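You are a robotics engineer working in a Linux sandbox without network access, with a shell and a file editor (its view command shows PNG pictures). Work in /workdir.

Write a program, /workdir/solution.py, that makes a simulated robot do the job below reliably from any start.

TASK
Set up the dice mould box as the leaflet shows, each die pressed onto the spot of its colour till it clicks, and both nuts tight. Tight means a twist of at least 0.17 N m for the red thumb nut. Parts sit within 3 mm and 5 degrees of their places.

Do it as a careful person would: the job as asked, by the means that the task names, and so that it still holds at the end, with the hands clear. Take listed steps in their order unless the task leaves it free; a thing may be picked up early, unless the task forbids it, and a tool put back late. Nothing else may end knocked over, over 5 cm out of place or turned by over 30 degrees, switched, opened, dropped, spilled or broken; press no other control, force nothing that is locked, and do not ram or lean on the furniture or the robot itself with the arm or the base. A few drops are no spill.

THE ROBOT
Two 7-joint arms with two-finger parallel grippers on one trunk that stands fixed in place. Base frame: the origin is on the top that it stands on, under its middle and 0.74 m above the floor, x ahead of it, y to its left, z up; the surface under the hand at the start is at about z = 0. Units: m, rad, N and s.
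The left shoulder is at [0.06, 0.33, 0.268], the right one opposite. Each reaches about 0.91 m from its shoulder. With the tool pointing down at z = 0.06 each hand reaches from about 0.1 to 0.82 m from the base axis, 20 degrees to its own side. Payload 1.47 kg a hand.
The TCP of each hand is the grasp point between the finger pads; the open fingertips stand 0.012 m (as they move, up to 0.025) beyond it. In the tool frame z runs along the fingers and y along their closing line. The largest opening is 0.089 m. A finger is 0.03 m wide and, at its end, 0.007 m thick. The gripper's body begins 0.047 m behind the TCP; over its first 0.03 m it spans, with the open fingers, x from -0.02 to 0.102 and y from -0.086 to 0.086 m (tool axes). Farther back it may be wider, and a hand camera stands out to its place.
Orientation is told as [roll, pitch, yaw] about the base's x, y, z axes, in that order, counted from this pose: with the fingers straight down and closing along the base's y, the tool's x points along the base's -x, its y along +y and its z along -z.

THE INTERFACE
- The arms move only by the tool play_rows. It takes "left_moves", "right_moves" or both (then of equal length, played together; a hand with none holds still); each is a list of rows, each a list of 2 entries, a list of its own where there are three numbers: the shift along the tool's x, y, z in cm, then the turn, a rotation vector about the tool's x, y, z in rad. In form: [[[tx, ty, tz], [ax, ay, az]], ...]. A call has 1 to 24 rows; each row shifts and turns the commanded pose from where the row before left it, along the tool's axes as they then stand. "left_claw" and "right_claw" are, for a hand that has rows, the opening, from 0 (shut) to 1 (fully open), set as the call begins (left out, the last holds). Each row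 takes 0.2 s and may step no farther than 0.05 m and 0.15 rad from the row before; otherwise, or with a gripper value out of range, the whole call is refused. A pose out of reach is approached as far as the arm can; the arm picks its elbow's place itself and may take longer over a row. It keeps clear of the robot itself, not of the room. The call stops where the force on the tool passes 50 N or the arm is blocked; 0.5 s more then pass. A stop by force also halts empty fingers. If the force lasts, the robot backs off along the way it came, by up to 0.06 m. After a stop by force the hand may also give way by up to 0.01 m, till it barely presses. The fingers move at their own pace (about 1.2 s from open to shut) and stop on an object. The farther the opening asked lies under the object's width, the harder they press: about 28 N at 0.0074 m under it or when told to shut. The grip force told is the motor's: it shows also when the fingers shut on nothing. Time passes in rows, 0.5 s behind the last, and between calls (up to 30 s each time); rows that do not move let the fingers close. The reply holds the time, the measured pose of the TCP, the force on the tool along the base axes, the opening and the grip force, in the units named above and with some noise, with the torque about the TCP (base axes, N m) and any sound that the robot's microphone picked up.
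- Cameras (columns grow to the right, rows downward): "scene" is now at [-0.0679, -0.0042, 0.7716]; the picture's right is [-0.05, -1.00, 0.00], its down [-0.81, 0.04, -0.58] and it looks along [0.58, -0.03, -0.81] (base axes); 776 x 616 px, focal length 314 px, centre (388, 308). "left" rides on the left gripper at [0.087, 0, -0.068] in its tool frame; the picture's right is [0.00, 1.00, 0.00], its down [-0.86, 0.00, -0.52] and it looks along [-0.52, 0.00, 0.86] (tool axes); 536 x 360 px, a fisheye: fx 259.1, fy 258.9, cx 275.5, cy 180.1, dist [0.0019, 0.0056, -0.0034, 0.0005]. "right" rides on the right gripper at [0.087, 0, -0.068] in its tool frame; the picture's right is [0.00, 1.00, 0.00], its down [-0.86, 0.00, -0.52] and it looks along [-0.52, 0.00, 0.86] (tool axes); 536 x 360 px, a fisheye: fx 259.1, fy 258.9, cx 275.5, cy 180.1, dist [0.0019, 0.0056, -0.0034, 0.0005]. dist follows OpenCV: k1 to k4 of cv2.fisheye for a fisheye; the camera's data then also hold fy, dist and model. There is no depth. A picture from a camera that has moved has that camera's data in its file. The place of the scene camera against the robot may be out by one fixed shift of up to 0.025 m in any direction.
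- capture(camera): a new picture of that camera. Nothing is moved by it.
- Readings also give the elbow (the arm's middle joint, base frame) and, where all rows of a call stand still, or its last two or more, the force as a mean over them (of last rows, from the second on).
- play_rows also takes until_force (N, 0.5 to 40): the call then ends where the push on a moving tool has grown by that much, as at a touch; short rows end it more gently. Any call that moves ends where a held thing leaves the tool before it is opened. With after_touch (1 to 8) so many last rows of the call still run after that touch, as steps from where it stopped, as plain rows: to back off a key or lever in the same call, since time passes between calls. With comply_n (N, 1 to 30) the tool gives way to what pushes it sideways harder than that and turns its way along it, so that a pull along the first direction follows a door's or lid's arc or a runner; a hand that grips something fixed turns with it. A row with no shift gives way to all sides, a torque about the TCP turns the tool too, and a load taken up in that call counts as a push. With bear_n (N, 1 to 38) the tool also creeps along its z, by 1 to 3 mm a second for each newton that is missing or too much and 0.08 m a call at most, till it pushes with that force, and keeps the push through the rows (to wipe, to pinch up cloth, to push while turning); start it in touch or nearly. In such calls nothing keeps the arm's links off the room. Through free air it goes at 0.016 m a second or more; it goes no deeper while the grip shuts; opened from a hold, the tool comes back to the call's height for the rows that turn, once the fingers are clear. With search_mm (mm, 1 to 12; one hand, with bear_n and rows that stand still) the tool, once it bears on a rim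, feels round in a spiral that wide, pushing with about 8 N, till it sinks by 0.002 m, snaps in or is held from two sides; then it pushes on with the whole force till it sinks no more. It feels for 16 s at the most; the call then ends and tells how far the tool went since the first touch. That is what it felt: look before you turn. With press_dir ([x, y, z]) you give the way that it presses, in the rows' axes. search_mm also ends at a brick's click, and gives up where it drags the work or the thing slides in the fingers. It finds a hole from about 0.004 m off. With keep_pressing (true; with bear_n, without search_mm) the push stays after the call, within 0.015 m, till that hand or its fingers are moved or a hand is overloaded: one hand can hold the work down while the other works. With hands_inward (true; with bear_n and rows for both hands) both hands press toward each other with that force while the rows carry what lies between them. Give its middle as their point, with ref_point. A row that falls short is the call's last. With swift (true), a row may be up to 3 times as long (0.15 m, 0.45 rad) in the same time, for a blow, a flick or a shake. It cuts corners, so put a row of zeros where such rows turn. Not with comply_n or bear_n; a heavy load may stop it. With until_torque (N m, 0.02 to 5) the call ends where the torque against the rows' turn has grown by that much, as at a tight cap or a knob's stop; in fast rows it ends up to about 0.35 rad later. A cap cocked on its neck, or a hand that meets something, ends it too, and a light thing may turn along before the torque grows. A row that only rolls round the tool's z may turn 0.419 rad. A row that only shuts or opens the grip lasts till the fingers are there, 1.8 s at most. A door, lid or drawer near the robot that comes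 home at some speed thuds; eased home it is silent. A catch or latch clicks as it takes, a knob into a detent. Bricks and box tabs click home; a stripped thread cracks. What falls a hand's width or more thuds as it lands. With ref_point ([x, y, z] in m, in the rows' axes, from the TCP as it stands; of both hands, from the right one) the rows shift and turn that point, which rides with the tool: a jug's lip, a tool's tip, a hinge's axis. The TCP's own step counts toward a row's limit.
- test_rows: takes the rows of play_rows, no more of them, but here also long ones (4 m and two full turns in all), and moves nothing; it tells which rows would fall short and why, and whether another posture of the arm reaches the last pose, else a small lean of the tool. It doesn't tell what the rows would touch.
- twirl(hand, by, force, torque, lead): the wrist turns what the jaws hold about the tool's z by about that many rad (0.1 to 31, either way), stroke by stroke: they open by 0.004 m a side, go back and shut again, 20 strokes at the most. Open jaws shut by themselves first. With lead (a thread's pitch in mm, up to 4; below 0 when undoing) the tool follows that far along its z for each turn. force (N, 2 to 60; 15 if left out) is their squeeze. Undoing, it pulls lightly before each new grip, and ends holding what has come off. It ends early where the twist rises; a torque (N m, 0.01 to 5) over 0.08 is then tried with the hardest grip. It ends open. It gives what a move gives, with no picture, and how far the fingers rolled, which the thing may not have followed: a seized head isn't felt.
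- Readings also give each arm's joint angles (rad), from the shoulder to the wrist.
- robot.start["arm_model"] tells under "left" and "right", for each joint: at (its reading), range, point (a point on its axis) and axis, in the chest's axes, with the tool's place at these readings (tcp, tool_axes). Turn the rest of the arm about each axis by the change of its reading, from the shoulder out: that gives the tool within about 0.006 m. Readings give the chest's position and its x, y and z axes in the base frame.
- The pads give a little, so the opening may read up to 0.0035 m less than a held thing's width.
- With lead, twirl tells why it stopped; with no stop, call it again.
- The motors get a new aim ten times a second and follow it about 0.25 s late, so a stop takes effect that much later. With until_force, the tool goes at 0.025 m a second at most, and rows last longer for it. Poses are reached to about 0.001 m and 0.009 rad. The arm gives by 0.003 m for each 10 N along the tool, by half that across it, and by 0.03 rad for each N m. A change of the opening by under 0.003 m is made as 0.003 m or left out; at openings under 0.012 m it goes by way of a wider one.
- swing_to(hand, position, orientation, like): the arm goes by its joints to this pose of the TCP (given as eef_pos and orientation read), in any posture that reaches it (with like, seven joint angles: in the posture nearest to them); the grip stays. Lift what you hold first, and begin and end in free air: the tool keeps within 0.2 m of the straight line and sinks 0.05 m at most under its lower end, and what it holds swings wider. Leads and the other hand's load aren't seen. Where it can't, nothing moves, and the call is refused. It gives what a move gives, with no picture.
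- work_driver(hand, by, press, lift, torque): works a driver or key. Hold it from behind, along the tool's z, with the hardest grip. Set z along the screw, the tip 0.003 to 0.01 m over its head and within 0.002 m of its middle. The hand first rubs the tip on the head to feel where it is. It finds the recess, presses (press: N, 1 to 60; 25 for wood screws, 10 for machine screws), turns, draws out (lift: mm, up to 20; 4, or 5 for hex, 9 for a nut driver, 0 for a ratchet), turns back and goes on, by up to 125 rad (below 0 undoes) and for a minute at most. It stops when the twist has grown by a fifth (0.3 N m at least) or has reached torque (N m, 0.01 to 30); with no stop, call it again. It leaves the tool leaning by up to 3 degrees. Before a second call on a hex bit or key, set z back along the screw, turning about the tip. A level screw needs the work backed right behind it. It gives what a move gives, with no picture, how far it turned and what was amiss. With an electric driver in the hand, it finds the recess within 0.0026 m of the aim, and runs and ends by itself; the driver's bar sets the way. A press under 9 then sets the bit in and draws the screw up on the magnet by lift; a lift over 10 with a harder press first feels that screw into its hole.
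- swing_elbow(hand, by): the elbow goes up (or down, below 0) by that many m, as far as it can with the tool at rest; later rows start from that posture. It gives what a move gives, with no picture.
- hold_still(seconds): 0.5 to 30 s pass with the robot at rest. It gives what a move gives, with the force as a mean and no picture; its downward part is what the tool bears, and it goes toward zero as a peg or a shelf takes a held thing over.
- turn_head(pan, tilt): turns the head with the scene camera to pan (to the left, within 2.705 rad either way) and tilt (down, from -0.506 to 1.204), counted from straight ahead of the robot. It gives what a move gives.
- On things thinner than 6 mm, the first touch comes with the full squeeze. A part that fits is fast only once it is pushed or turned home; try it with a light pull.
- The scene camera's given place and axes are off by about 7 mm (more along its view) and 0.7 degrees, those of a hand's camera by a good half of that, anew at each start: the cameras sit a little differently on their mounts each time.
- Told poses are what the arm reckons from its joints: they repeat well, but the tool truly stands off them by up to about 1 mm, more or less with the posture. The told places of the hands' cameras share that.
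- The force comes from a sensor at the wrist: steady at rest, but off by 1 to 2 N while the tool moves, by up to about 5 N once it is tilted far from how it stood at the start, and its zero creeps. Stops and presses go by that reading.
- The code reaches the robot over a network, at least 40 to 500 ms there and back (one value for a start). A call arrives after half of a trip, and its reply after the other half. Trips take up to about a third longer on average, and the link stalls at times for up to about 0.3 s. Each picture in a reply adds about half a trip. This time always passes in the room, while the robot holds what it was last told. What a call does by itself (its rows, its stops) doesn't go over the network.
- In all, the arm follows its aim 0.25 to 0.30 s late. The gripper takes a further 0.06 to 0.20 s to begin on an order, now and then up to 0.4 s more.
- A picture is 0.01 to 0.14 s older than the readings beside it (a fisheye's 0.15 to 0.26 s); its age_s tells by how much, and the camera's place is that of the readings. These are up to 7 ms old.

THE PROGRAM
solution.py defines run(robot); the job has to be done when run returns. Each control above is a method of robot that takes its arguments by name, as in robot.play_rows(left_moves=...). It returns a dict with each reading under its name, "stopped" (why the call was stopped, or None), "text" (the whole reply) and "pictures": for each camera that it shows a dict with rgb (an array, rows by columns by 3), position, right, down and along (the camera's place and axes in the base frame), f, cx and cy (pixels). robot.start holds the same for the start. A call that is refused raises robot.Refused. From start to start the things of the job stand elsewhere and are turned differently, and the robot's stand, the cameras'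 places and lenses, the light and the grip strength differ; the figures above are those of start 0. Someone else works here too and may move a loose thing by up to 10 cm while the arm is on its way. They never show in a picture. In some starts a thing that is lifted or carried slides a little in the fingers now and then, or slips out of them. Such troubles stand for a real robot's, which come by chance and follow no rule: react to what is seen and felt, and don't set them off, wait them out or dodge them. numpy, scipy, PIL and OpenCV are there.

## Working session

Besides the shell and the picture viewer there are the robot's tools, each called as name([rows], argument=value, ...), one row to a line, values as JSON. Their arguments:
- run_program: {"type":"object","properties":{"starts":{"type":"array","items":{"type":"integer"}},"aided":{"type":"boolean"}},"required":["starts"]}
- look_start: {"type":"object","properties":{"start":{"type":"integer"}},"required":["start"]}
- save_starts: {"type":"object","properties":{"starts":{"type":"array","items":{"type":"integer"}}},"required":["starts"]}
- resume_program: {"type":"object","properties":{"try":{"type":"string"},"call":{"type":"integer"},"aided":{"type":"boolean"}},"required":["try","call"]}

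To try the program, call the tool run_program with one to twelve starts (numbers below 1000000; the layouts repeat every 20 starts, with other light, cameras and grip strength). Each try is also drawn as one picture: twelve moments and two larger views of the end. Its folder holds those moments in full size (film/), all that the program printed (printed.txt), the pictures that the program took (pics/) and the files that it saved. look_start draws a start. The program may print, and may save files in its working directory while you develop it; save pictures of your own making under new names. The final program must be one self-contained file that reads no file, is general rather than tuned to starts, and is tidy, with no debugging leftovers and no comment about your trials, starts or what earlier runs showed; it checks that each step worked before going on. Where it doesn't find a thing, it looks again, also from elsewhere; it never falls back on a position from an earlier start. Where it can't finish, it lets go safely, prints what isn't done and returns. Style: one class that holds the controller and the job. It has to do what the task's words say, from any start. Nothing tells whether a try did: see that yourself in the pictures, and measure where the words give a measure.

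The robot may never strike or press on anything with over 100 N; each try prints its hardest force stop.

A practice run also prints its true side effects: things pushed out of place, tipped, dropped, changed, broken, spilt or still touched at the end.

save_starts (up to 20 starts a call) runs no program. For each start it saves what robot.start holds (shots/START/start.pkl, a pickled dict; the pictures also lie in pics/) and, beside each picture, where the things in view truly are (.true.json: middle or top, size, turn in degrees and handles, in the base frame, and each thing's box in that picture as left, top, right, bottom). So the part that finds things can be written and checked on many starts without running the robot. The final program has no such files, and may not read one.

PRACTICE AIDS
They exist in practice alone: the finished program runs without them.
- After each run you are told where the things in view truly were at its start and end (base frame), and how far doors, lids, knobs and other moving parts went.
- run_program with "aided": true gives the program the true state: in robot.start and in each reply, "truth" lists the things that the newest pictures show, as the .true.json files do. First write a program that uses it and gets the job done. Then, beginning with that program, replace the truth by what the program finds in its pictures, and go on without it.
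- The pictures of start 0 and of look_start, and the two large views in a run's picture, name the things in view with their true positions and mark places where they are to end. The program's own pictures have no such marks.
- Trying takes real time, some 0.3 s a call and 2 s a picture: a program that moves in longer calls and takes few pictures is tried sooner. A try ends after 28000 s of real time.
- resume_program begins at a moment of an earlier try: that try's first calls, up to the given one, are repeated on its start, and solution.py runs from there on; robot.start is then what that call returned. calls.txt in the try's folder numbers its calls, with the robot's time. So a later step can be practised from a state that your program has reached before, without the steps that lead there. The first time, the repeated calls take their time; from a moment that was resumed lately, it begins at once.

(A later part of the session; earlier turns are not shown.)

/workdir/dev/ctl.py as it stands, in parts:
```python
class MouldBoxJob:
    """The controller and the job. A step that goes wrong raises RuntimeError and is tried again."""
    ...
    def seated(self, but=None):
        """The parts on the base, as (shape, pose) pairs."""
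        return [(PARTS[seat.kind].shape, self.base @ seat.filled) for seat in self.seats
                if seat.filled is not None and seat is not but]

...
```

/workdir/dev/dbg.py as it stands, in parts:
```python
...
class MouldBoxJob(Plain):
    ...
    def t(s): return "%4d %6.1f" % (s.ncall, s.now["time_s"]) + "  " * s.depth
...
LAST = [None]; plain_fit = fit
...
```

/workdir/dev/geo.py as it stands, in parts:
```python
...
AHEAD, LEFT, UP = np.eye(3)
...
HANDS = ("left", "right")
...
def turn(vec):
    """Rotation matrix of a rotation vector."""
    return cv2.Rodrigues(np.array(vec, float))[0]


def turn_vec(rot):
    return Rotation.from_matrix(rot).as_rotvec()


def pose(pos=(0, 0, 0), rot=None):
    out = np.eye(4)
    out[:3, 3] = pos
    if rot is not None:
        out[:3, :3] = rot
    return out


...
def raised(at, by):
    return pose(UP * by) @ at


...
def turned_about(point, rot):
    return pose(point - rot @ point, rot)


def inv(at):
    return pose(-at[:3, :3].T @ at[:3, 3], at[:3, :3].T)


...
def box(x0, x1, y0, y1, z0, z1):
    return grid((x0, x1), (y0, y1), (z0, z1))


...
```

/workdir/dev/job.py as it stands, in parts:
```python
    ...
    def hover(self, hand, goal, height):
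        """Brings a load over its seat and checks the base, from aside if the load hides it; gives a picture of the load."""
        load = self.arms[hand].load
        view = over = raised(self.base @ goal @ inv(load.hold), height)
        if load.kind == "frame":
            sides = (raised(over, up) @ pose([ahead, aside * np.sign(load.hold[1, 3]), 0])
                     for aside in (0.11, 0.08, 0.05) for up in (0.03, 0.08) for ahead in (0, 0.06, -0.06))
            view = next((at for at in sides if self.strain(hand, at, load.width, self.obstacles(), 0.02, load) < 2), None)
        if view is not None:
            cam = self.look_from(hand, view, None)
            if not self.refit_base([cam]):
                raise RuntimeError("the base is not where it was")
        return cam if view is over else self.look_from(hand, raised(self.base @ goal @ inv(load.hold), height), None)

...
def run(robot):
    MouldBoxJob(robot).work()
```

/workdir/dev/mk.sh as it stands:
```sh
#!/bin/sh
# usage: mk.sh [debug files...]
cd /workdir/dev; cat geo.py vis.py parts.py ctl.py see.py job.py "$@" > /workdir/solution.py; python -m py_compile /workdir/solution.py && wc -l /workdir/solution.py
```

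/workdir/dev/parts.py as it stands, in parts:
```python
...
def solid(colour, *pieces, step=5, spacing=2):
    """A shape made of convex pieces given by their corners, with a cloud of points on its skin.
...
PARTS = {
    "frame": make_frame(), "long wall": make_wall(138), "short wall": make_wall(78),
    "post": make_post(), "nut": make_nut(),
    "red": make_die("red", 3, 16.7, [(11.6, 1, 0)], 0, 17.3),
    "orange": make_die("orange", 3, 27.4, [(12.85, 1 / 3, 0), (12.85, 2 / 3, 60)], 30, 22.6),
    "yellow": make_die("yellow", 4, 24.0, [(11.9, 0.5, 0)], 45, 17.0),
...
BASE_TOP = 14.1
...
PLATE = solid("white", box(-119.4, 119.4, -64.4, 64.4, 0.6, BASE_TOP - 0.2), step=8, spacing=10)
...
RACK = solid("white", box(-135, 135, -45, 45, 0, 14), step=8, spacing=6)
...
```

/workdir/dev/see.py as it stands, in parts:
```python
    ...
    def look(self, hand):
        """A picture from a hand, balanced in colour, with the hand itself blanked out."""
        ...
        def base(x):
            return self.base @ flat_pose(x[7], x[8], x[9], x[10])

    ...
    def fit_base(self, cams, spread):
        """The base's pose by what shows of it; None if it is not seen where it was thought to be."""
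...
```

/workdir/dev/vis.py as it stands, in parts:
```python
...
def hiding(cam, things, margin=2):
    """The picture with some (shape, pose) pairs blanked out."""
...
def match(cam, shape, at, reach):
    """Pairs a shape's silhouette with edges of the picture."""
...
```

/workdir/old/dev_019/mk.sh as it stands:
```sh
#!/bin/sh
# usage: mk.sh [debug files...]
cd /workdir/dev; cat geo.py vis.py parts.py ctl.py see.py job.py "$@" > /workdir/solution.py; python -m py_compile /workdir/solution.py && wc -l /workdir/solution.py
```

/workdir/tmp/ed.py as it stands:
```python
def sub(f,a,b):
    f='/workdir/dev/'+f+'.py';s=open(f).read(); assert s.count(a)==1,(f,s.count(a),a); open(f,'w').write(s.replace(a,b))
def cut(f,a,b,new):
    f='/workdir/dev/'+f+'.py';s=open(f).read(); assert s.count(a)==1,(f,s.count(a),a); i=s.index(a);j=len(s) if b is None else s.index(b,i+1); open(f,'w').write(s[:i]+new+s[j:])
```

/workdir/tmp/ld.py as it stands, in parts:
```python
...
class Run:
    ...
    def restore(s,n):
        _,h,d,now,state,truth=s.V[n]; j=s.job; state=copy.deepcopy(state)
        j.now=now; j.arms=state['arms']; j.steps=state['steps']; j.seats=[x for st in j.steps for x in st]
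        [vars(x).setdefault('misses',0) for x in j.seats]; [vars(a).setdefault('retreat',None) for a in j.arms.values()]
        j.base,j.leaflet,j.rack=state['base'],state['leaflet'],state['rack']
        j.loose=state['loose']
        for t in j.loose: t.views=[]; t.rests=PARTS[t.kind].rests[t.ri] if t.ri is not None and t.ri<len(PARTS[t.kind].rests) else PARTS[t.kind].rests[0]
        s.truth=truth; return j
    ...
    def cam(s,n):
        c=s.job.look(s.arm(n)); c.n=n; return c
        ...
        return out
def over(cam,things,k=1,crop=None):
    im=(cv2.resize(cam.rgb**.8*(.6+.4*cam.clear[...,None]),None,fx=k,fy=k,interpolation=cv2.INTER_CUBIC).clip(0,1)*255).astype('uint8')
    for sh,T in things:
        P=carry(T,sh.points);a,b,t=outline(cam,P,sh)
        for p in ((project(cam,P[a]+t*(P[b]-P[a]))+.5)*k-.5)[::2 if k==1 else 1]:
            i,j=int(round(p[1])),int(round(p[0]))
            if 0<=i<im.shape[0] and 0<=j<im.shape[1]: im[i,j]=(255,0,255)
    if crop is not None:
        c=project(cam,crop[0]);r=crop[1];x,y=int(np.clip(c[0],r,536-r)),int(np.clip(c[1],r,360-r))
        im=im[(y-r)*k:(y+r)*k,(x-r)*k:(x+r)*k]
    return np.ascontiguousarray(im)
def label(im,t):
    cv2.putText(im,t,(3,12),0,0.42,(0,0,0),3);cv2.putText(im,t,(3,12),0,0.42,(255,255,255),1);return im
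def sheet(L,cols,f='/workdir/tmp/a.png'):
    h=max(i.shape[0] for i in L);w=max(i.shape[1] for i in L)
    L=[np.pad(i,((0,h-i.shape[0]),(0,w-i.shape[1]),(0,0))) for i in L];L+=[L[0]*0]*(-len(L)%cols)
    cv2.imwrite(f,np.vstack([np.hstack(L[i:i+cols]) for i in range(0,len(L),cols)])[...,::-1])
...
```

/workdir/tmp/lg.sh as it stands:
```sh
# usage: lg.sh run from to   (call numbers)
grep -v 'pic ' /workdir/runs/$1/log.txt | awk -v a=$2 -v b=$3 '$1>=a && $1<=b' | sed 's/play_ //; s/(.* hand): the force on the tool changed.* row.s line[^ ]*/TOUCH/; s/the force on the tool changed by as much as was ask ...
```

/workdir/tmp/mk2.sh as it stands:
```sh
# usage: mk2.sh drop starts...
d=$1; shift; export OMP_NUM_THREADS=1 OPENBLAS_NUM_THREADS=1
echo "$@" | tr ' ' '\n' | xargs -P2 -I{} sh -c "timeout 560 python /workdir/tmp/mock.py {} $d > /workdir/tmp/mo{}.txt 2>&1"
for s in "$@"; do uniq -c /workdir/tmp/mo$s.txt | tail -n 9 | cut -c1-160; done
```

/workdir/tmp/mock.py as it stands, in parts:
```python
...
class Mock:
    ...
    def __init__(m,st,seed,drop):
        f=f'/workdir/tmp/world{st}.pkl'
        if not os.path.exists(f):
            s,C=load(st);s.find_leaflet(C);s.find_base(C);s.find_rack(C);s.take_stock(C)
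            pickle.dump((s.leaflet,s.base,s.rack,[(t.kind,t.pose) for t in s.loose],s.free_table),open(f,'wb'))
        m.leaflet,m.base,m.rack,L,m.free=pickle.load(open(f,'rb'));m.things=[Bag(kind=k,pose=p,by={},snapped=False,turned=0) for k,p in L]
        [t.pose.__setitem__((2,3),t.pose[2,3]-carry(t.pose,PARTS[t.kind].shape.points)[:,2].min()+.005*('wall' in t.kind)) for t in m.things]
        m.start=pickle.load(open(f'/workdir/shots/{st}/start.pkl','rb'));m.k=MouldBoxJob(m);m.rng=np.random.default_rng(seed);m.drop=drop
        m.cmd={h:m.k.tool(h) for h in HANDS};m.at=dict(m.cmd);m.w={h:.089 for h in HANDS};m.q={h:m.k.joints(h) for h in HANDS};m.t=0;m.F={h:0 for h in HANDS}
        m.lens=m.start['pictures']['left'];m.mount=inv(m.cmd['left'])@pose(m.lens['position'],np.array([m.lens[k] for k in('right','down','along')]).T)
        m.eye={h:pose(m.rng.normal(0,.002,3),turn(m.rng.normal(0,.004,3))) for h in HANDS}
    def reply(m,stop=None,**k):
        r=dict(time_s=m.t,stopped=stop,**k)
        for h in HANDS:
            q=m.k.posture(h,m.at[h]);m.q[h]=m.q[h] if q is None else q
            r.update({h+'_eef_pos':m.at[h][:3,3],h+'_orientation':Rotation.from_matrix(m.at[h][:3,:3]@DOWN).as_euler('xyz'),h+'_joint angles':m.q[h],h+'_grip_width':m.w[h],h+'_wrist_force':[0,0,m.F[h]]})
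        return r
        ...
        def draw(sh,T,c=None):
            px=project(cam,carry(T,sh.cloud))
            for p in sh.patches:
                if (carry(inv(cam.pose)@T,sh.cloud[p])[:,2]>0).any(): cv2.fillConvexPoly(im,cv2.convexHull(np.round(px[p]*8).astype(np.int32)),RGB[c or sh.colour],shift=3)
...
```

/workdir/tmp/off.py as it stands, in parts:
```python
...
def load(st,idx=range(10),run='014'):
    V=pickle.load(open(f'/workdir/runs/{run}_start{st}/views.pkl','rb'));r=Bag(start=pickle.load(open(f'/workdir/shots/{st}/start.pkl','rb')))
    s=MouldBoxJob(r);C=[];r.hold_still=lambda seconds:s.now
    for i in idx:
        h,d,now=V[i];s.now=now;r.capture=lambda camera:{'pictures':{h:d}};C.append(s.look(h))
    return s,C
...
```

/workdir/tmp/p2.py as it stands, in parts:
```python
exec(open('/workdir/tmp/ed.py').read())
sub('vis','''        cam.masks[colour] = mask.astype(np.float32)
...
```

```bash
cd /workdir; export OMP_NUM_THREADS=1 OPENBLAS_NUM_THREADS=1; sed -i 's/s.find_base(C);s.find_rack(C)/s.find_base(C);s.find_table(C);s.find_rack(C)/' tmp/mock.py; sed -n 1,30p tmp/mock.py | cut -c1-220; sed -n 92,110p tmp/mock.py | cut -c1-200; for s in 11 18 19; do grep -v ' \. \|pic ' tmp/mock$s/log.txt | grep -A8 "fill frame" | grep " base"| cut -c1-130; done; ls tmp/mock11
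```

```text
import sys,os,pickle
exec(open('/workdir/tmp/off.py').read())
exec(''.join(open(f'/workdir/dev/{f}.py').read() for f in ('ctl','see','job')))
RGB=dict(red=(.75,.1,.1),orange=(.9,.4,.08),yellow=(.9,.75,.1),green=(.15,.6,.2),teal=(.1,.6,.62),blue=(.12,.3,.8),purple=(.45,.2,.7),pink=(.9,.5,.7),white=(.82,.82,.82),black=(.08,.08,.08),glass=(.4,.58,.63))
class Mock:
    class Refused(Exception): pass
    def __init__(m,st,seed,drop):
        f=f'/workdir/tmp/world{st}.pkl'
        if not os.path.exists(f):
            s,C=load(st);s.find_leaflet(C);s.find_base(C);s.find_table(C);s.find_rack(C);s.take_stock(C)
            pickle.dump((s.leaflet,s.base,s.rack,[(t.kind,t.pose) for t in s.loose],s.free_table),open(f,'wb'))
        m.leaflet,m.base,m.rack,L,m.free=pickle.load(open(f,'rb'));m.things=[Bag(kind=k,pose=p,by={},snapped=False,turned=0) for k,p in L]
        [t.pose.__setitem__((2,3),t.pose[2,3]-carry(t.pose,PARTS[t.kind].shape.points)[:,2].min()+.005*('wall' in t.kind)) for t in m.things]
        m.start=pickle.load(open(f'/workdir/shots/{st}/start.pkl','rb'));m.k=MouldBoxJob(m);m.rng=np.random.default_rng(seed);m.drop=drop
        m.cmd={h:m.k.tool(h) for h in HANDS};m.at=dict(m.cmd);m.w={h:.089 for h in HANDS};m.q={h:m.k.joints(h) for h in HANDS};m.t=0;m.F={h:0 for h in HANDS}
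        m.lens=m.start['pictures']['left'];m.mount=inv(m.cmd['left'])@pose(m.lens['position'],np.array([m.lens[k] for k in('right','down','along')]).T)
        m.eye={h:pose(m.rng.normal(0,.002,3),turn(m.rng.normal(0,.004,3))) for h in HANDS}
    def reply(m,stop=None,**k):
        r=dict(time_s=m.t,stopped=stop,**k)
        for h in HANDS:
            q=m.k.posture(h,m.at[h]);m.q[h]=m.q[h] if q is None else q
            r.update({h+'_eef_pos':m.at[h][:3,3],h+'_orientation':Rotation.from_matrix(m.at[h][:3,:3]@DOWN).as_euler('xyz'),h+'_joint angles':m.q[h],h+'_grip_width':m.w[h],h+'_wrist_force':[0,0,m.F[h]]})
        return r
    def held(m,h): return next((t for t in m.things if h in t.by),None)
    def place(m,h):
        T=m.cmd[h];t=m.held(h);pen=0;heard={}
        if t:
            P=T@t.by[h];part=PARTS[t.kind];low=carry(P,part.shape.points)[:,2].min();l=carry(inv(m.base),carry(P,part.middle));floor=.005 if 'wall' in t.kind and norm(P[:2,3]-m.rack[:2,3])<.12 else 0
            for s in m.k.seats:
                if s.kind==t.kind and norm(l[:2]-s.pose[:2,3])<.02: floor=s.pose[2,3]+(0 if norm(l[:2]-s.pose[:2,3])<.002 else part.entry)
            draw(PARTS[t.kind].rests[0][0].look if inrack else PARTS[t.kind].shape,t.pose)
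        im=cv2.resize(im,(536,360),interpolation=cv2.INTER_AREA)
        return {'pictures':{camera:{**L,'rgb':(im*255).astype('uint8'),'position':told[:3,3],'right':told[:3,0],'down':told[:3,1],'along':told[:3,2]}}}
st=int(sys.argv[1]);drop=float(sys.argv[2]) if len(sys.argv)>2 else 0;seed=int(sys.argv[3]) if len(sys.argv)>3 else 0
m=Mock(st,seed,drop);m.snap=12 if st%2 else 30
os.makedirs(f'/workdir/tmp/mock{st}',exist_ok=True);os.chdir(f'/workdir/tmp/mock{st}')
exec(open('/workdir/dev/dbg.py').read());SAVE=False;JOINT_GIVE=0;TOOL_GIVE=1/3300
print('== start',st);run(m)
 621  872.0     base True 0.37 [-0.1 -0.2 -0. ] -0.9
 720 1003.4     base True 0.40 [-0.3  0.1  0. ] 1.4
 611  853.4     base True 0.33 [-0.2 -0.4  0. ] -0.2
log.txt
```

```bash
cd /workdir; export OMP_NUM_THREADS=1 OPENBLAS_NUM_THREADS=1; cat > tmp/z14.py <<'E'
exec(open('/workdir/tmp/ld.py').read())
r=Run('019_start0');L=[]
for n in (88,101):
  j=r.restore(n);c=r.cam(n);load=j.arms[c.hand].load
  for aside in (.08,.11,.14,.17,.2):
    row=[]
    for up in (0,.03,.08):
      for ahead in (-.06,0,.06):
        at=raised(c.tool,up)@pose([ahead,aside*np.sign(load.hold[1,3]),0]);d=at@inv(c.tool)
        c2=Bag(**{**vars(c),'pose':d@c.pose,'tool':at})
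        h=hiding(c2,j.seated()+[(PARTS['frame'].shape,at@load.hold)])
        m=match(h,PLATE,j.base,2);row.append(m.visible/m.count)
    print(n,aside,np.round(row,2).tolist())
E
timeout 300 python tmp/z14.py
```

```text
88 0.08 [0.2, 0.2, 0.29, 0.19, 0.23, 0.29, 0.2, 0.42, 0.31]
88 0.11 [0.11, 0.12, 0.23, 0.12, 0.16, 0.21, 0.13, 0.3, 0.19]
88 0.14 [0.15, 0.2, 0.28, 0.16, 0.22, 0.27, 0.22, 0.32, 0.23]
88 0.17 [0.4, 0.52, 0.48, 0.38, 0.59, 0.51, 0.45, 0.66, 0.5]
88 0.2 [0.42, 0.58, 0.62, 0.41, 0.61, 0.61, 0.46, 0.66, 0.62]
101 0.08 [0.15, 0.21, 0.27, 0.12, 0.29, 0.26, 0.1, 0.25, 0.17]
101 0.11 [0.1, 0.16, 0.25, 0.12, 0.26, 0.24, 0.16, 0.25, 0.22]
101 0.14 [0.31, 0.44, 0.43, 0.38, 0.51, 0.45, 0.45, 0.55, 0.48]
101 0.17 [0.33, 0.62, 0.52, 0.41, 0.61, 0.52, 0.44, 0.6, 0.57]
101 0.2 [0.36, 0.61, 0.62, 0.42, 0.63, 0.62, 0.48, 0.61, 0.62]
```

```bash
cd /workdir; export OMP_NUM_THREADS=1 OPENBLAS_NUM_THREADS=1; cat > tmp/e1.py <<'E'
exec(open('/workdir/tmp/ed.py').read())
cut('job','            sides = (raised(over, up) @ pose([ahead','            view = next((at for at in sides','''            aside = raised(over, 0.05) @ pose(LEFT * 0.175 * np.sign(load.hold[1, 3]))
            sides = (turned_about(self.base[:3, 3], turn(UP * yaw)) @ aside for yaw in (0, 0.5, -0.5, 1, -1, 1.6, -1.6))
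''')
E
python tmp/e1.py; sh dev/mk.sh dbg.py; sh tmp/mk2.sh 0 11 18 19 14; for s in 11 18 19 14; do grep -v ' \. \|pic ' tmp/mock$s/log.txt | grep -A8 "fill frame" | grep " base"| cut -c1-130; done
```

```text
1797 /workdir/solution.py
      1 == start 11
      7 Setback: the frame part does not go into its seat
      1 Not done: the frame part, the nut part, the nut part, tightening the nuts.
      1 t=1612 calls=1333 pics=198 cpu=66 mem=554
      1 == start 18
      1 Setback: the frame part does not go into its seat
      1 Done.
      1 t=1540 calls=926 pics=110 cpu=55 mem=560
      1 == start 19
      1 Done.
      1 t=1301 calls=721 pics=88 cpu=39 mem=554
      1 == start 14
      4 Setback: the frame part does not go into its seat
      1 Setback: no post part is in reach
      1 Setback: the fingers met something
      1 Not done: the post part, the post part, the post part, the frame part, the nut part, the nut part, tightening the nuts.
      1 t=1472 calls=1229 pics=178 cpu=76 mem=556
 621  872.0     base True 0.60 [-1.2 -1.8 -0. ] 0.5
 732  991.1     base True 0.64 [ 1.5  2.2 -0. ] -1.2
 841 1099.2     base True 0.64 [ 1.6  2.2 -0. ] -1.9
 951 1214.4     base True 0.64 [1.7 1.9 0. ] -4.2
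1060 1322.7     base True 0.64 [ 1.5  2.2 -0. ] -1.3
1170 1437.9     base True 0.64 [ 1.6  2.2 -0. ] -1.9
1279 1545.6     base True 0.64 [ 1.6  2.3 -0. ] -1.4
 720 1003.8     base True 0.64 [ 0.7  2.5 -0. ] -0.7
 829 1114.7     base True 0.97 [-0.9 -0.3 -0. ] 0.6
 611  853.4     base True 0.99 [-0.6 -0.2 -0. ] 0.8
 654  888.6     base True 0.63 [ 1.8 -1.6 -0. ] 3.3
 764 1002.4     base True 0.66 [ 2.3 -1.6 -0. ] 1.1
 874 1116.3     base True 0.62 [ 2.2 -0.9 -0. ] -1.7
 983 1227.0     base True 0.61 [ 2.4 -0.9  0. ] -0.3
```

```bash
cd /workdir; export OMP_NUM_THREADS=1 OPENBLAS_NUM_THREADS=1; sed -n 70,94p tmp/mock.py | cut -c1-220; cat > tmp/z15.py <<'E'
import re
src=open('/workdir/tmp/mock.py').read().replace("print('== start',st);run(m)","")
import sys;sys.argv=['m','11','0']
exec(src)
ld=open('/workdir/tmp/ld.py').read();exec(ld[ld.index('def over('):])
j=MouldBoxJob(m);j.base=m.base;j.leaflet=m.leaflet
for h in HANDS: j.arms[h].eye=np.r_[m.eye[h][:3,3],turn_vec(m.eye[h][:3,:3]),0]
for s in j.seats[:15]:
    s.filled=s.pose;t=next(t for t in m.things if t.kind==s.kind and not t.snapped);t.snapped=True;t.pose=m.base@s.pose
L=[]
for g in PARTS['frame'].grips:
    o=raised(m.base@j.seats[15].pose@g,.046);hold=inv(g)
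    a=raised(o,.05)@pose(LEFT*.175*np.sign(hold[1,3]));m.at['right']=m.cmd['right']=a;m.w['right']=.018
    next(t for t in m.things if t.kind=='frame').pose=a@hold;j.arms['right'].load=Bag(kind='frame',hold=hold)
    m.hold_still=lambda seconds:m.reply()
    c=j.look('right');j.fit_base([c],(2,2,0,0,0,.02));f=LAST[-1]
    L.append(label(over(hiding(c,j.seated()+[(PARTS['frame'].shape,a@hold)]),[(PLATE,f.pose)]),'%.2f %s'%(f.score,f.x*1e3)))
sheet(L,2)
E
timeout 300 python tmp/z15.py
```

```text
        return m.reply(**m.heard)
    def test_rows(m,**k): assert all(1<=len(v)<=24 for v in k.values()); return {'text':'every row is in reach'}
    def hold_still(m,seconds): m.t+=seconds; return m.reply()
    def swing_to(m,hand,position,orientation,like):
        m.cmd[hand]=pose(position,Rotation.from_euler('xyz',orientation).as_matrix()@DOWN);m.place(hand);m.t+=3;return m.reply()
    def twirl(m,hand,by,force,torque,lead):
        t=min((t for t in m.things if t.kind=='nut'),key=lambda t:norm(t.pose[:3,3]-m.at[hand][:3,3]));a=min(by,37-t.turned);t.turned+=a;m.t+=4*a+3
        t.pose=raised(t.pose,-a/6283);m.cmd[hand]=raised(m.cmd[hand],-a/6283);m.w[hand]=.038;m.place(hand)
        return m.reply('rose to the torque asked for' if a<by else None,**{'fingers rolled':a})
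    def capture(m,camera):
        L=m.lens;told=m.at[camera]@m.mount;cam=Bag(pose=told@m.eye[camera],dist=np.array(L['dist']),focal=2*np.array([L['f'],L['fy']]),centre=2*np.array([L['cx'],L['cy']])+.5)
        im=np.zeros((720,1072,3),np.float32)+np.float32([.62,.55,.41])
        def draw(sh,T,c=None):
            px=project(cam,carry(T,sh.cloud))
            for p in sh.patches:
                if (carry(inv(cam.pose)@T,sh.cloud[p])[:,2]>0).any(): cv2.fillConvexPoly(im,cv2.convexHull(np.round(px[p]*8).astype(np.int32)),RGB[c or sh.colour],shift=3)
        draw(LEAFLET,m.leaflet)
        for y in range(-170,170,60): draw(Bag(cloud=carry(SHEET,grid((22,62),(y,y+45),(0,)))*MM,patches=[np.arange(4)]),m.leaflet,'teal')
        draw(RACK,m.rack);draw(PLATE,m.base)
        for s in SPOT_SHAPES.values(): draw(s,m.base)
        for t in sorted(m.things,key=lambda t:-norm(carry(t.pose,PARTS[t.kind].middle)-cam.pose[:3,3])):
            inrack='wall' in t.kind and abs(t.pose[2,3]-.005)<.003 and t.pose[2,2]>.9
            draw(PARTS[t.kind].rests[0][0].look if inrack else PARTS[t.kind].shape,t.pose)
        im=cv2.resize(im,(536,360),interpolation=cv2.INTER_AREA)
        return {'pictures':{camera:{**L,'rgb':(im*255).astype('uint8'),'position':told[:3,3],'right':told[:3,0],'down':told[:3,1],'along':told[:3,2]}}}
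```

View /workdir/tmp/a.png

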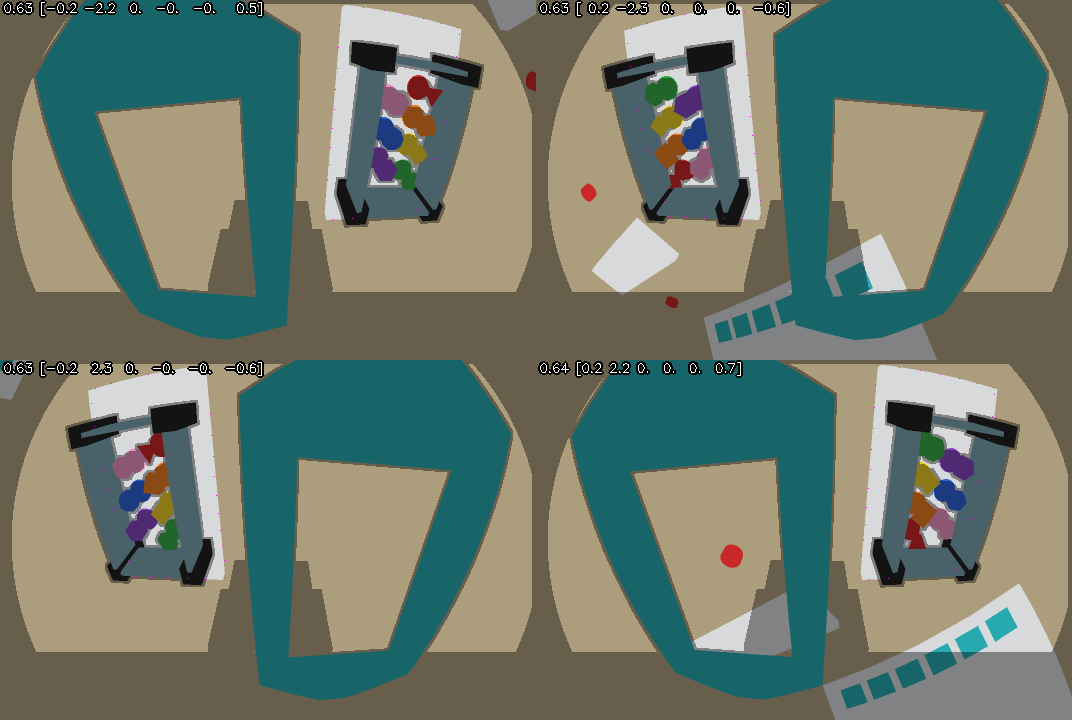

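```bash
cd /workdir; export OMP_NUM_THREADS=1 OPENBLAS_NUM_THREADS=1; python - <<'E'
s=open('/workdir/tmp/mock.py').read()
s=s.replace("draw(RACK,m.rack);draw(PLATE,m.base)","draw(RACK,m.rack);draw(TILES,m.base)")
s=s.replace("class Mock:","TILES=solid('white',*[box(a*119.4/4,(a+1)*119.4/4,b*64.4/2,(b+1)*64.4/2,.6,BASE_TOP-.2) for a in range(-4,4) for b in range(-2,2)],step=30)\nclass Mock:")
open('/workdir/tmp/mock.py','w').write(s)
E
sh tmp/mk2.sh 0 11 18 14 16; for s in 11 18 14 16; do grep -v ' \. \|pic ' tmp/mock$s/log.txt | grep -A8 "fill frame" | grep " base"| cut -c1-130; done
```

```text
      1 == start 11
      1 Done.
      1 t=1294 calls=720 pics=88 cpu=38 mem=552
      1 == start 18
      1 Done.
      1 t=1423 calls=815 pics=91 cpu=49 mem=553
      1 == start 14
      1 Done.
      1 t=1341 calls=765 pics=87 cpu=35 mem=555
      1 == start 16
      1 Done.
      1 t=1345 calls=763 pics=86 cpu=41 mem=557
 621  872.0     base True 0.99 [-0.2 -0.2 -0. ] -1.7
 720 1003.8     base True 0.98 [-0.1  0.7 -0. ] -0.3
 654  889.0     base True 0.98 [ 0.3 -0.8 -0. ] 0.6
 656  895.9     base True 0.99 [-0.1  0.2  0. ] 0.0
```

run_program(starts=[4,6,8,9,11,18], aided=true)

```text
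start 4: the program ran to its end; ended at 1656 s after 1140 calls; force stops 0; side effects: none; picture: runs/022_start4/film.png
truly, at the start (base frame, m): mould base middle [0.443, -0.1, 0.044], turned -166.0 degrees; grooved post middle [0.479, 0.116, 0.029], turned 5.0 degrees; grooved post middle [0.634, -0.004, 0.029], turned -3.0 degrees; grooved post middle [0.443, 0.032, 0.029], turned -2.0 degrees; grooved post middle [0.444, 0.185, 0.029], turned -61.0 degrees; long acrylic wall middle [0.574, 0.162, 0.03], turned 95.0 degrees; long acrylic wall middle [0.63, 0.167, 0.03], turned 95.0 degrees; short acrylic wall middle [0.563, 0.297, 0.03], turned 95.0 degrees; short acrylic wall middle [0.619, 0.301, 0.03], turned 95.0 degrees; clamp frame middle [0.327, -0.337, 0.005], turned -162.0 degrees; red four-sided die middle [0.628, -0.072, 0.006], turned -58.0 degrees; orange six-sided die middle [0.614, -0.124, 0.01], turned 139.0 degrees; yellow eight-sided die middle [0.517, -0.297, 0.009], turned 134.0 degrees; green ten-sided die middle [0.669, -0.228, 0.01], turned -85.0 degrees; pink percentile die middle [0.577, -0.533, 0.01], turned 132.0 degrees; blue twelve-sided die middle [0.589, -0.228, 0.01], turned -145.0 degrees
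truly, at the end (base frame, m): mould base middle [0.438, -0.095, 0.044], turned -164.0 degrees; grooved post middle [0.354, -0.073, 0.036], turned 16.0 degrees; grooved post middle [0.498, -0.031, 0.036], turned 16.0 degrees; grooved post middle [0.379, -0.159, 0.036], turned -74.0 degrees; grooved post middle [0.522, -0.118, 0.036], turned -74.0 degrees; long acrylic wall middle [0.451, -0.139, 0.039], turned -164.0 degrees; long acrylic wall middle [0.426, -0.052, 0.039], turned -164.0 degrees; short acrylic wall middle [0.51, -0.074, 0.039], turned 106.0 degrees; clamp frame middle [0.438, -0.095, 0.069], turned -164.0 degrees; red four-sided die middle [0.49, -0.099, 0.03], turned -92.0 degrees; orange six-sided die middle [0.458, -0.108, 0.035], turned 89.0 degrees; yellow eight-sided die middle [0.428, -0.117, 0.033], turned -48.0 degrees; pink percentile die middle [0.466, -0.071, 0.033], turned -67.0 degrees; blue twelve-sided die middle [0.434, -0.08, 0.033], turned -99.0 degrees; purple twenty-sided die middle [0.401, -0.089, 0.034], turned 141.0 degrees; red thumb nut middle [0.385, 0.036, 0.007], turned 12.0 degrees
Setback: the frame part is not home
Setback: no post part is in reach
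Setback: the post part is not where it was
Setback: the fingers met something
Setback: the fingers met something
Setback: the post part is not where it was
Not done: the post part, the post part, the post part, the post part, the frame part, the nut part, the nut part, tightening the nuts.
t=1656 calls=1140 pics=162 cpu=83 mem=555

start 6: the program ran to its end; ended at 2424 s after 1457 calls; force stops 4, the hardest at 112 N; side effects: none; picture: runs/022_start6/film.png
truly, at the start (base frame, m): mould base middle [0.499, -0.043, 0.044], turned 90.0 degrees; grooved post middle [0.615, 0.089, 0.029], turned -156.0 degrees; grooved post middle [0.596, 0.15, 0.029], turned 165.0 degrees; grooved post middle [0.652, 0.267, 0.029], turned -140.0 degrees; grooved post middle [0.598, 0.29, 0.029], turned 176.0 degrees; long acrylic wall middle [0.459, 0.221, 0.03], turned 86.0 degrees; long acrylic wall middle [0.515, 0.218, 0.03], turned 86.0 degrees; short acrylic wall middle [0.467, 0.356, 0.03], turned 86.0 degrees; short acrylic wall middle [0.523, 0.352, 0.03], turned 86.0 degrees; clamp frame middle [0.427, -0.304, 0.005], turned 91.0 degrees; red four-sided die middle [0.599, -0.199, 0.006], turned -137.0 degrees; orange six-sided die middle [0.627, -0.431, 0.01], turned 8.0 degrees; yellow eight-sided die middle [0.628, -0.254, 0.009], turned 30.0 degrees; green ten-sided die middle [0.579, -0.347, 0.01], turned -31.0 degrees; pink percentile die middle [0.543, -0.516, 0.01], turned -8.0 degrees; blue twelve-sided die middle [0.377, -0.125, 0.01], turned 111.0 degrees
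truly, at the end (base frame, m): mould base middle [0.496, -0.048, 0.044], turned 89.0 degrees; grooved post middle [0.452, 0.027, 0.036], turned -91.0 degrees; grooved post middle [0.542, 0.026, 0.036], turned 179.0 degrees; grooved post middle [0.54, -0.124, 0.036], turned -91.0 degrees; grooved post middle [0.45, -0.123, 0.036], turned 89.0 degrees; long acrylic wall middle [0.541, -0.05, 0.039], turned 89.0 degrees; long acrylic wall middle [0.451, -0.048, 0.039], turned 89.0 degrees; short acrylic wall middle [0.494, -0.123, 0.039], turned -1.0 degrees; short acrylic wall middle [0.497, 0.026, 0.039], turned 179.0 degrees; clamp frame middle [0.496, -0.048, 0.069], turned 89.0 degrees; red four-sided die middle [0.479, -0.097, 0.03], turned -141.0 degrees; orange six-sided die middle [0.478, -0.064, 0.035], turned 115.0 degrees; yellow eight-sided die middle [0.478, -0.032, 0.033], turned -155.0 degrees; green ten-sided die middle [0.479, 0.0, 0.033], turned -98.0 degrees; pink percentile die middle [0.511, -0.083, 0.033], turned -118.0 degrees; blue twelve-sided die middle [0.512, -0.049, 0.033], turned 153.0 degrees
Setback: stopped in row 2 (left hand): the force on the tool passed its limit at 81 N (the readings are from after the stop); the commanded pose is now the measured one
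Setback: stopped in row 2 (right hand): the force on the tool passed its limit at 99 N (the readings are from after the stop); the commanded pose is now the measured one
Setback: the yellow part is not home
Setback: stopped in row 2 (right hand): the force on the tool passed its limit at 80 N (the readings are from after the stop); the commanded pose is now the measured one
Setback: the yellow part is not home
Setback: stopped in row 2 (right hand): the force on the tool passed its limit at 112 N (the readings are from after the stop); the commanded pose is now the measured one
Setback: the yellow part is not home
Setback: the frame part is not home
Setback: no post part is in reach
Not done: the post part, the post part, the post part, the post part, the frame part, the nut part, the nut part, tightening the nuts.
t=2424 calls=1457 pics=193 cpu=114 mem=550

start 8: the program ran to its end; ended at 1538 s after 948 calls; force stops 0; side effects: none; picture: runs/022_start8/film.png
truly, at the start (base frame, m): mould base middle [0.438, 0.021, 0.044], turned 176.0 degrees; grooved post middle [0.261, 0.4, 0.029], turned -171.0 degrees; grooved post middle [0.6, 0.56, 0.029], turned -173.0 degrees; grooved post middle [0.355, 0.185, 0.029], turned -159.0 degrees; grooved post middle [0.646, 0.492, 0.029], turned -59.0 degrees; long acrylic wall middle [0.45, 0.323, 0.03], turned 109.0 degrees; long acrylic wall middle [0.503, 0.342, 0.03], turned 109.0 degrees; short acrylic wall middle [0.406, 0.451, 0.03], turned 109.0 degrees; short acrylic wall middle [0.459, 0.469, 0.03], turned 109.0 degrees; clamp frame middle [0.404, -0.22, 0.005], turned 102.0 degrees; red four-sided die middle [0.52, -0.134, 0.006], turned -140.0 degrees; orange six-sided die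 middle [0.516, 0.134, 0.01], turned -91.0 degrees; yellow eight-sided die middle [0.558, -0.393, 0.009], turned 179.0 degrees; green ten-sided die middle [0.574, -0.128, 0.01], turned -3.0 degrees; pink percentile die middle [0.652, -0.172, 0.01], turned -89.0 degrees; blue twelve-sided die middle [0.608, -0.005, 0.01], turned 153.0 degrees
truly, at the end (base frame, m): mould base middle [0.437, 0.02, 0.044], turned 176.0 degrees; grooved post middle [0.515, 0.059, 0.036], turned 176.0 degrees; grooved post middle [0.509, -0.031, 0.036], turned 176.0 degrees; grooved post middle [0.359, -0.02, 0.036], turned 176.0 degrees; grooved post middle [0.365, 0.07, 0.036], turned -4.0 degrees; long acrylic wall middle [0.434, -0.026, 0.039], turned 176.0 degrees; long acrylic wall middle [0.44, 0.065, 0.039], turned 176.0 degrees; short acrylic wall middle [0.362, 0.024, 0.039], turned 86.0 degrees; short acrylic wall middle [0.512, 0.014, 0.039], turned 86.0 degrees; clamp frame middle [0.437, 0.02, 0.069], turned 176.0 degrees; red four-sided die middle [0.484, 0.0, 0.03], turned -55.0 degrees; orange six-sided die middle [0.451, 0.001, 0.035], turned 8.0 degrees; yellow eight-sided die middle [0.419, 0.003, 0.033], turned -82.0 degrees; green ten-sided die middle [0.388, 0.005, 0.033], turned -138.0 degrees; pink percentile die middle [0.472, 0.033, 0.033], turned 100.0 degrees; blue twelve-sided die middle [0.438, 0.036, 0.033], turned 70.0 degrees
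Setback: the fingers met something
Setback: the frame part is not home
Setback: no post part is in reach
Setback: the post part is not where it was
Setback: the post part is not where it was
Not done: the post part, the post part, the post part, the post part, the frame part, the nut part, the nut part, tightening the nuts.
t=1538 calls=948 pics=135 cpu=71 mem=551

start 9: the program ran to its end; ended at 1659 s after 1156 calls; force stops 0; side effects: none; picture: runs/022_start9/film.png
truly, at the start (base frame, m): mould base middle [0.575, -0.031, 0.044], turned 87.0 degrees; grooved post middle [0.431, 0.034, 0.029], turned -149.0 degrees; grooved post middle [0.604, 0.142, 0.029], turned -176.0 degrees; grooved post middle [0.269, 0.277, 0.029], turned 18.0 degrees; grooved post middle [0.475, -0.009, 0.029], turned 101.0 degrees; long acrylic wall middle [0.471, 0.243, 0.03], turned 84.0 degrees; long acrylic wall middle [0.527, 0.237, 0.03], turned 84.0 degrees; short acrylic wall middle [0.485, 0.377, 0.03], turned 84.0 degrees; short acrylic wall middle [0.54, 0.371, 0.03], turned 84.0 degrees; clamp frame middle [0.471, -0.394, 0.005], turned 177.0 degrees; red four-sided die middle [0.535, -0.533, 0.006], turned -120.0 degrees; orange six-sided die middle [0.479, -0.203, 0.01], turned 132.0 degrees; yellow eight-sided die middle [0.549, -0.208, 0.009], turned 24.0 degrees; green ten-sided die middle [0.424, -0.51, 0.01], turned -17.0 degrees; pink percentile die middle [0.397, -0.116, 0.01], turned -64.0 degrees; blue twelve-sided die middle [0.332, -0.001, 0.01], turned -151.0 degrees
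truly, at the end (base frame, m): mould base middle [0.565, -0.027, 0.044], turned 85.0 degrees; grooved post middle [0.514, -0.098, 0.036], turned -95.0 degrees; grooved post middle [0.616, 0.044, 0.036], turned 175.0 degrees; grooved post middle [0.604, -0.105, 0.036], turned -4.0 degrees; grooved post middle [0.526, 0.051, 0.036], turned 175.0 degrees; long acrylic wall middle [0.521, -0.023, 0.039], turned 85.0 degrees; long acrylic wall middle [0.61, -0.031, 0.039], turned -95.0 degrees; short acrylic wall middle [0.559, -0.103, 0.039], turned -5.0 degrees; short acrylic wall middle [0.572, 0.047, 0.039], turned 176.0 degrees; clamp frame middle [0.565, -0.027, 0.069], turned -95.0 degrees; red four-sided die middle [0.545, -0.074, 0.03], turned -146.0 degrees; orange six-sided die middle [0.546, -0.041, 0.035], turned 103.0 degrees; yellow eight-sided die middle [0.548, -0.01, 0.033], turned -158.0 degrees; green ten-sided die middle [0.551, 0.022, 0.033], turned -151.0 degrees; pink percentile die middle [0.578, -0.062, 0.033], turned 153.0 degrees; blue twelve-sided die middle [0.581, -0.028, 0.033], turned 88.0 degrees
Setback: the post part is not home
Setback: the frame part is not home
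Setback: no post part is in reach
Setback: stopped in row 13 (left hand): the arm was blocked (upper arm on something outside); the commanded pose is now the measured one
Setback: no post part is in reach
Setback: no post part is in reach
Not done: the post part, the post part, the post part, the post part, the frame part, the nut part, the nut part, tightening the nuts.
t=1659 calls=1156 pics=163 cpu=100 mem=552

start 11: the program ran to its end; ended at 2077 s after 1189 calls; force stops 0; side effects: none; picture: runs/022_start11/film.png
truly, at the start (base frame, m): mould base middle [0.552, -0.134, 0.044], turned -35.0 degrees; grooved post middle [0.353, 0.013, 0.029], turned 111.0 degrees; grooved post middle [0.361, 0.072, 0.029], turned 137.0 degrees; grooved post middle [0.542, 0.366, 0.029], turned 22.0 degrees; grooved post middle [0.572, 0.262, 0.029], turned 5.0 degrees; long acrylic wall middle [0.452, 0.15, 0.03], turned 90.0 degrees; long acrylic wall middle [0.508, 0.15, 0.03], turned 90.0 degrees; short acrylic wall middle [0.452, 0.285, 0.03], turned 90.0 degrees; short acrylic wall middle [0.508, 0.285, 0.03], turned 90.0 degrees; clamp frame middle [0.43, -0.39, 0.005], turned 90.0 degrees; red four-sided die middle [0.366, -0.15, 0.006], turned -11.0 degrees; orange six-sided die middle [0.62, -0.49, 0.01], turned -74.0 degrees; yellow eight-sided die middle [0.609, -0.33, 0.009], turned -127.0 degrees; green ten-sided die middle [0.459, -0.557, 0.01], turned -41.0 degrees; pink percentile die middle [0.248, -0.319, 0.01], turned -79.0 degrees; blue twelve-sided die middle [0.327, -0.231, 0.01], turned 129.0 degrees
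truly, at the end (base frame, m): mould base middle [0.549, -0.136, 0.044], turned -36.0 degrees; grooved post middle [0.636, -0.143, 0.036], turned 144.0 degrees; grooved post middle [0.583, -0.216, 0.035], turned 144.0 degrees; grooved post middle [0.515, -0.055, 0.035], turned -126.0 degrees; grooved post middle [0.462, -0.128, 0.035], turned 54.0 degrees; long acrylic wall middle [0.577, -0.099, 0.039], turned 144.0 degrees; long acrylic wall middle [0.523, -0.172, 0.039], turned 144.0 degrees; short acrylic wall middle [0.61, -0.18, 0.039], turned -126.0 degrees; short acrylic wall middle [0.489, -0.092, 0.039], turned -126.0 degrees; clamp frame middle [0.549, -0.136, 0.069], turned 144.0 degrees; red four-sided die middle [0.519, -0.092, 0.03], turned 33.0 degrees; orange six-sided die middle [0.547, -0.112, 0.035], turned 156.0 degrees; yellow eight-sided die middle [0.573, -0.13, 0.033], turned -100.0 degrees; green ten-sided die middle [0.598, -0.149, 0.033], turned -125.0 degrees; pink percentile die middle [0.512, -0.128, 0.033], turned -168.0 degrees; blue twelve-sided die middle [0.54, -0.148, 0.033], turned 85.0 degrees
Setback: the fingers did not get the nut part
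Setback: the nut part is not home
Setback: a nut does not come tight
Done.
t=2077 calls=1189 pics=146 cpu=73 mem=549

start 18: the program ran to its end; ended at 980 s after 947 calls; force stops 0; side effects: none; picture: runs/022_start18/film.png
truly, at the start (base frame, m): mould base middle [0.479, 0.205, 0.044], turned 157.0 degrees; grooved post middle [0.331, -0.017, 0.029], turned 85.0 degrees; grooved post middle [0.806, 0.388, 0.029], turned -164.0 degrees; grooved post middle [0.757, 0.396, 0.029], turned -40.0 degrees; grooved post middle [0.582, 0.602, 0.029], turned 45.0 degrees; long acrylic wall middle [0.602, 0.449, 0.03], turned 38.0 degrees; long acrylic wall middle [0.637, 0.405, 0.03], turned 38.0 degrees; short acrylic wall middle [0.708, 0.533, 0.03], turned 38.0 degrees; short acrylic wall middle [0.743, 0.489, 0.03], turned 38.0 degrees; clamp frame middle [0.231, 0.076, 0.005], turned 34.0 degrees; red four-sided die middle [0.149, -0.117, 0.006], turned -109.0 degrees; orange six-sided die middle [0.39, 0.376, 0.01], turned -96.0 degrees; yellow eight-sided die middle [0.292, -0.09, 0.009], turned 91.0 degrees; green ten-sided die middle [0.104, 0.233, 0.01], turned -145.0 degrees; pink percentile die middle [0.041, 0.166, 0.01], turned 110.0 degrees; blue twelve-sided die middle [0.132, -0.229, 0.01], turned 102.0 degrees
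truly, at the end (base frame, m): mould base middle [0.478, 0.204, 0.044], turned 158.0 degrees; grooved post middle [0.331, -0.017, 0.029], turned 85.0 degrees; grooved post middle [0.806, 0.388, 0.029], turned -164.0 degrees; grooved post middle [0.757, 0.396, 0.029], turned -40.0 degrees; grooved post middle [0.582, 0.602, 0.029], turned 45.0 degrees; long acrylic wall middle [0.602, 0.449, 0.03], turned 38.0 degrees; long acrylic wall middle [0.637, 0.405, 0.03], turned 38.0 degrees; short acrylic wall middle [0.708, 0.533, 0.03], turned 38.0 degrees; short acrylic wall middle [0.743, 0.489, 0.03], turned 38.0 degrees; clamp frame middle [0.231, 0.076, 0.005], turned 34.0 degrees; red four-sided die middle [0.514, 0.167, 0.03], turned 121.0 degrees; orange six-sided die middle [0.485, 0.181, 0.035], turned -12.0 degrees; yellow eight-sided die middle [0.456, 0.193, 0.033], turned 94.0 degrees; green ten-sided die middle [0.426, 0.205, 0.033], turned -150.0 degrees; pink percentile die middle [0.041, 0.166, 0.01], turned 110.0 degrees; blue twelve-sided die middle [0.132, -0.229, 0.01], turned 102.0 degrees
Setback: no clear way to go
Setback: the arm was blocked short of its way
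Setback: the arm was blocked short of its way
Setback: the arm was blocked short of its way
Setback: the arm was blocked short of its way
Setback: the arm was blocked short of its way
Setback: the arm was blocked short of its way
Setback: the arm was blocked short of its way
Not done: the blue part, the pink part, the post part, the post part, the post part, the post part, the long wall part, the long wall part, the short wall part, the short wall part, the frame part, the nut part, the nut part, tightening the nuts.
t=980 calls=947 pics=115 cpu=78 mem=554
```

```bash
cd /workdir; grep -n "passed its limit" runs/022_start6/log.txt | grep ' \. ' | cut -c1-200; n=$(grep "passed its limit" runs/022_start6/log.txt | head -1 | awk '{print $1}'); sh tmp/lg.sh 022_start6 $((n-22)) $((n+4)) 170
```

```text
181: 208  318.1       . play_ l 2  [485.7 -21.7  72.3] F [1.6 0.9 4.2] w0.0 stopped in row 2 (left hand): the force on the tool passed its limit at 81 N (the readings are from after the    
264: 304  464.2       . play_ r 2  [475.6 -28.8  71. ] F [-2.9 -1.1  7.6] w0.8 stopped in row 2 (right hand): the force on the tool passed its limit at 99 N (the readings are from after the   
440: 501  774.0       . play_ r 2  [474.8 -31.5  71.8] F [-1.8 -1.2  3.3] w0.0 stopped in row 2 (right hand): the force on the tool passed its limit at 80 N (the readings are from after the   
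625: 707 1100.4       . play_ r 2  [472.1 -33.6  70.8] F [-1.4  0.3  2.1] w2.9 stopped in row 2 (right hand): the force on the tool passed its limit at 112 N (the readings are from after th   
 186 285.9 . l 13 [480.4 -26.2 102.2] F [0.3 0.2 0.2] w16.8 
 188 287.2 base True 0.96 [ 0.1 -0. -0. ] -0.6
 188 287.2 load yellow 1 True 0.75 [ 0.3 0. -0. 12.5 14.3 6.2] truth [ 0.5 -0.9 0.8]
 188 287.2 lower_in left 0.005
 189 290.8 . l 11 force=5 [481.1 -25.9 67.1] F [0.5 0.1 0.7] w16.8 
 190 291.8 . l 1 [481.5 -27.3 67.3] F [0.5 0.1 0.8] w16.8 
 191 292.8 . l 1 [481.3 -25.9 67.3] F [0.5 0.1 0.9] w16.8 
 192 295.3 . l 9 force=4 [480.9 -26.4 58.3] F [ 0.8 -0.1 1.2] w16.8 row 9 (left hand): TOUCH
 192 295.3 lower_in -> True
 192 295.3 press left 20
 193 296.6 . l 2 [480.6 -26.3 58.2] F [ 1.6 -1.6 5.7] w16.8 
 194 297.8 . l 2 [480.9 -26.2 58.1] F [ 1.2 -1.3 11.1] w16.8 
 195 299.0 . l 2 [480.6 -26.3 58. ] F [ 0.6 -0.4 18.6] w16.8 
 196 300.3 . l 2 [480.6 -26.5 57.9] F [ 1.6 -0.5 19.5] w16.8 
 197 301.9 . l 4 [480.7 -26.3 58.3] F [ 2.3 -0.3 2.8] w16.8 
 198 303.4 . l 1 _claw=0.26 [479.7 -25.9 57.4] F [ 1. -0.1 1.2] w22.4 
 199 304.8 . l 3 [481. -26.4 92.8] F [0.4 0. 0.7] w22.4 
 199 304.8 feel_top left 0.0008910290339171206
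 200 306.4 . l 1 _claw=0 [479.6 -26.1 90.5] F [0.6 0.1 0.5] w0.0 
 201 307.5 . l 1 _claw=0 [479.6 -26.1 90.4] F [0.6 0.1 0.5] w0.0 
 202 310.7 . l 12 force=3 [481. -26.4 77.3] F [0.7 0.1 1. ] w0.0 row 12 (left hand): TOUCH
 202 310.7 feel_top -> -0.0007000000000000062
 202 310.7 press left 36
 203 311.9 . l 2 [480.1 -24.8 76.3] F [2. 0.6 5.8] w0.0 
 204 313.1 . l 2 [480.4 -24.9 75.8] F [ 2.2 0.1 11.4] w0.0 
 205 314.3 . l 2 [480.8 -24.5 73.9] F [ 3.5 -0.1 14.9] w0.0 
 206 315.6 . l 2 [481.3 -24.6 73.7] F [ 4.2 -0.9 19.5] w0.0 
 207 316.9 . l 2 [482.5 -24.8 73.4] F [ 4.7 -1.3 24.5] w0.0 
 208 318.1 . l 2 [485.7 -21.7 72.3] F [1.6 0.9 4.2] w0.0 row 2 (left hand): the force on the tool passed its limit at 81 N (the readings are from after the 
 208 318.1 !! press row 2 (left hand): the force on the tool passed its limit at 81 N (the readings are from after the stop); the commanded pose is now the measured one
 208 318.1 !! put_in row 2 (left hand): the force on the tool passed its limit at 81 N (the readings are from after the stop); the commanded pose is now the measured one
 208 318.1 !! fill row 2 (left hand): the force on the tool passed its limit at 81 N (the readings are from after the stop); the commanded pose is now the measured one
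 208 318.1 free_hands
 210 320.0 . l 4 [485. -22.2 110.6] F [0.7 0.1 0.4] w0.0 
 212 324.7 . l 18 [304.2 535.6 339.4] F [0.4 0. 0.4] w0.0 q0.1,-0.7,-0.6,2.2,-0.4,1.5
```

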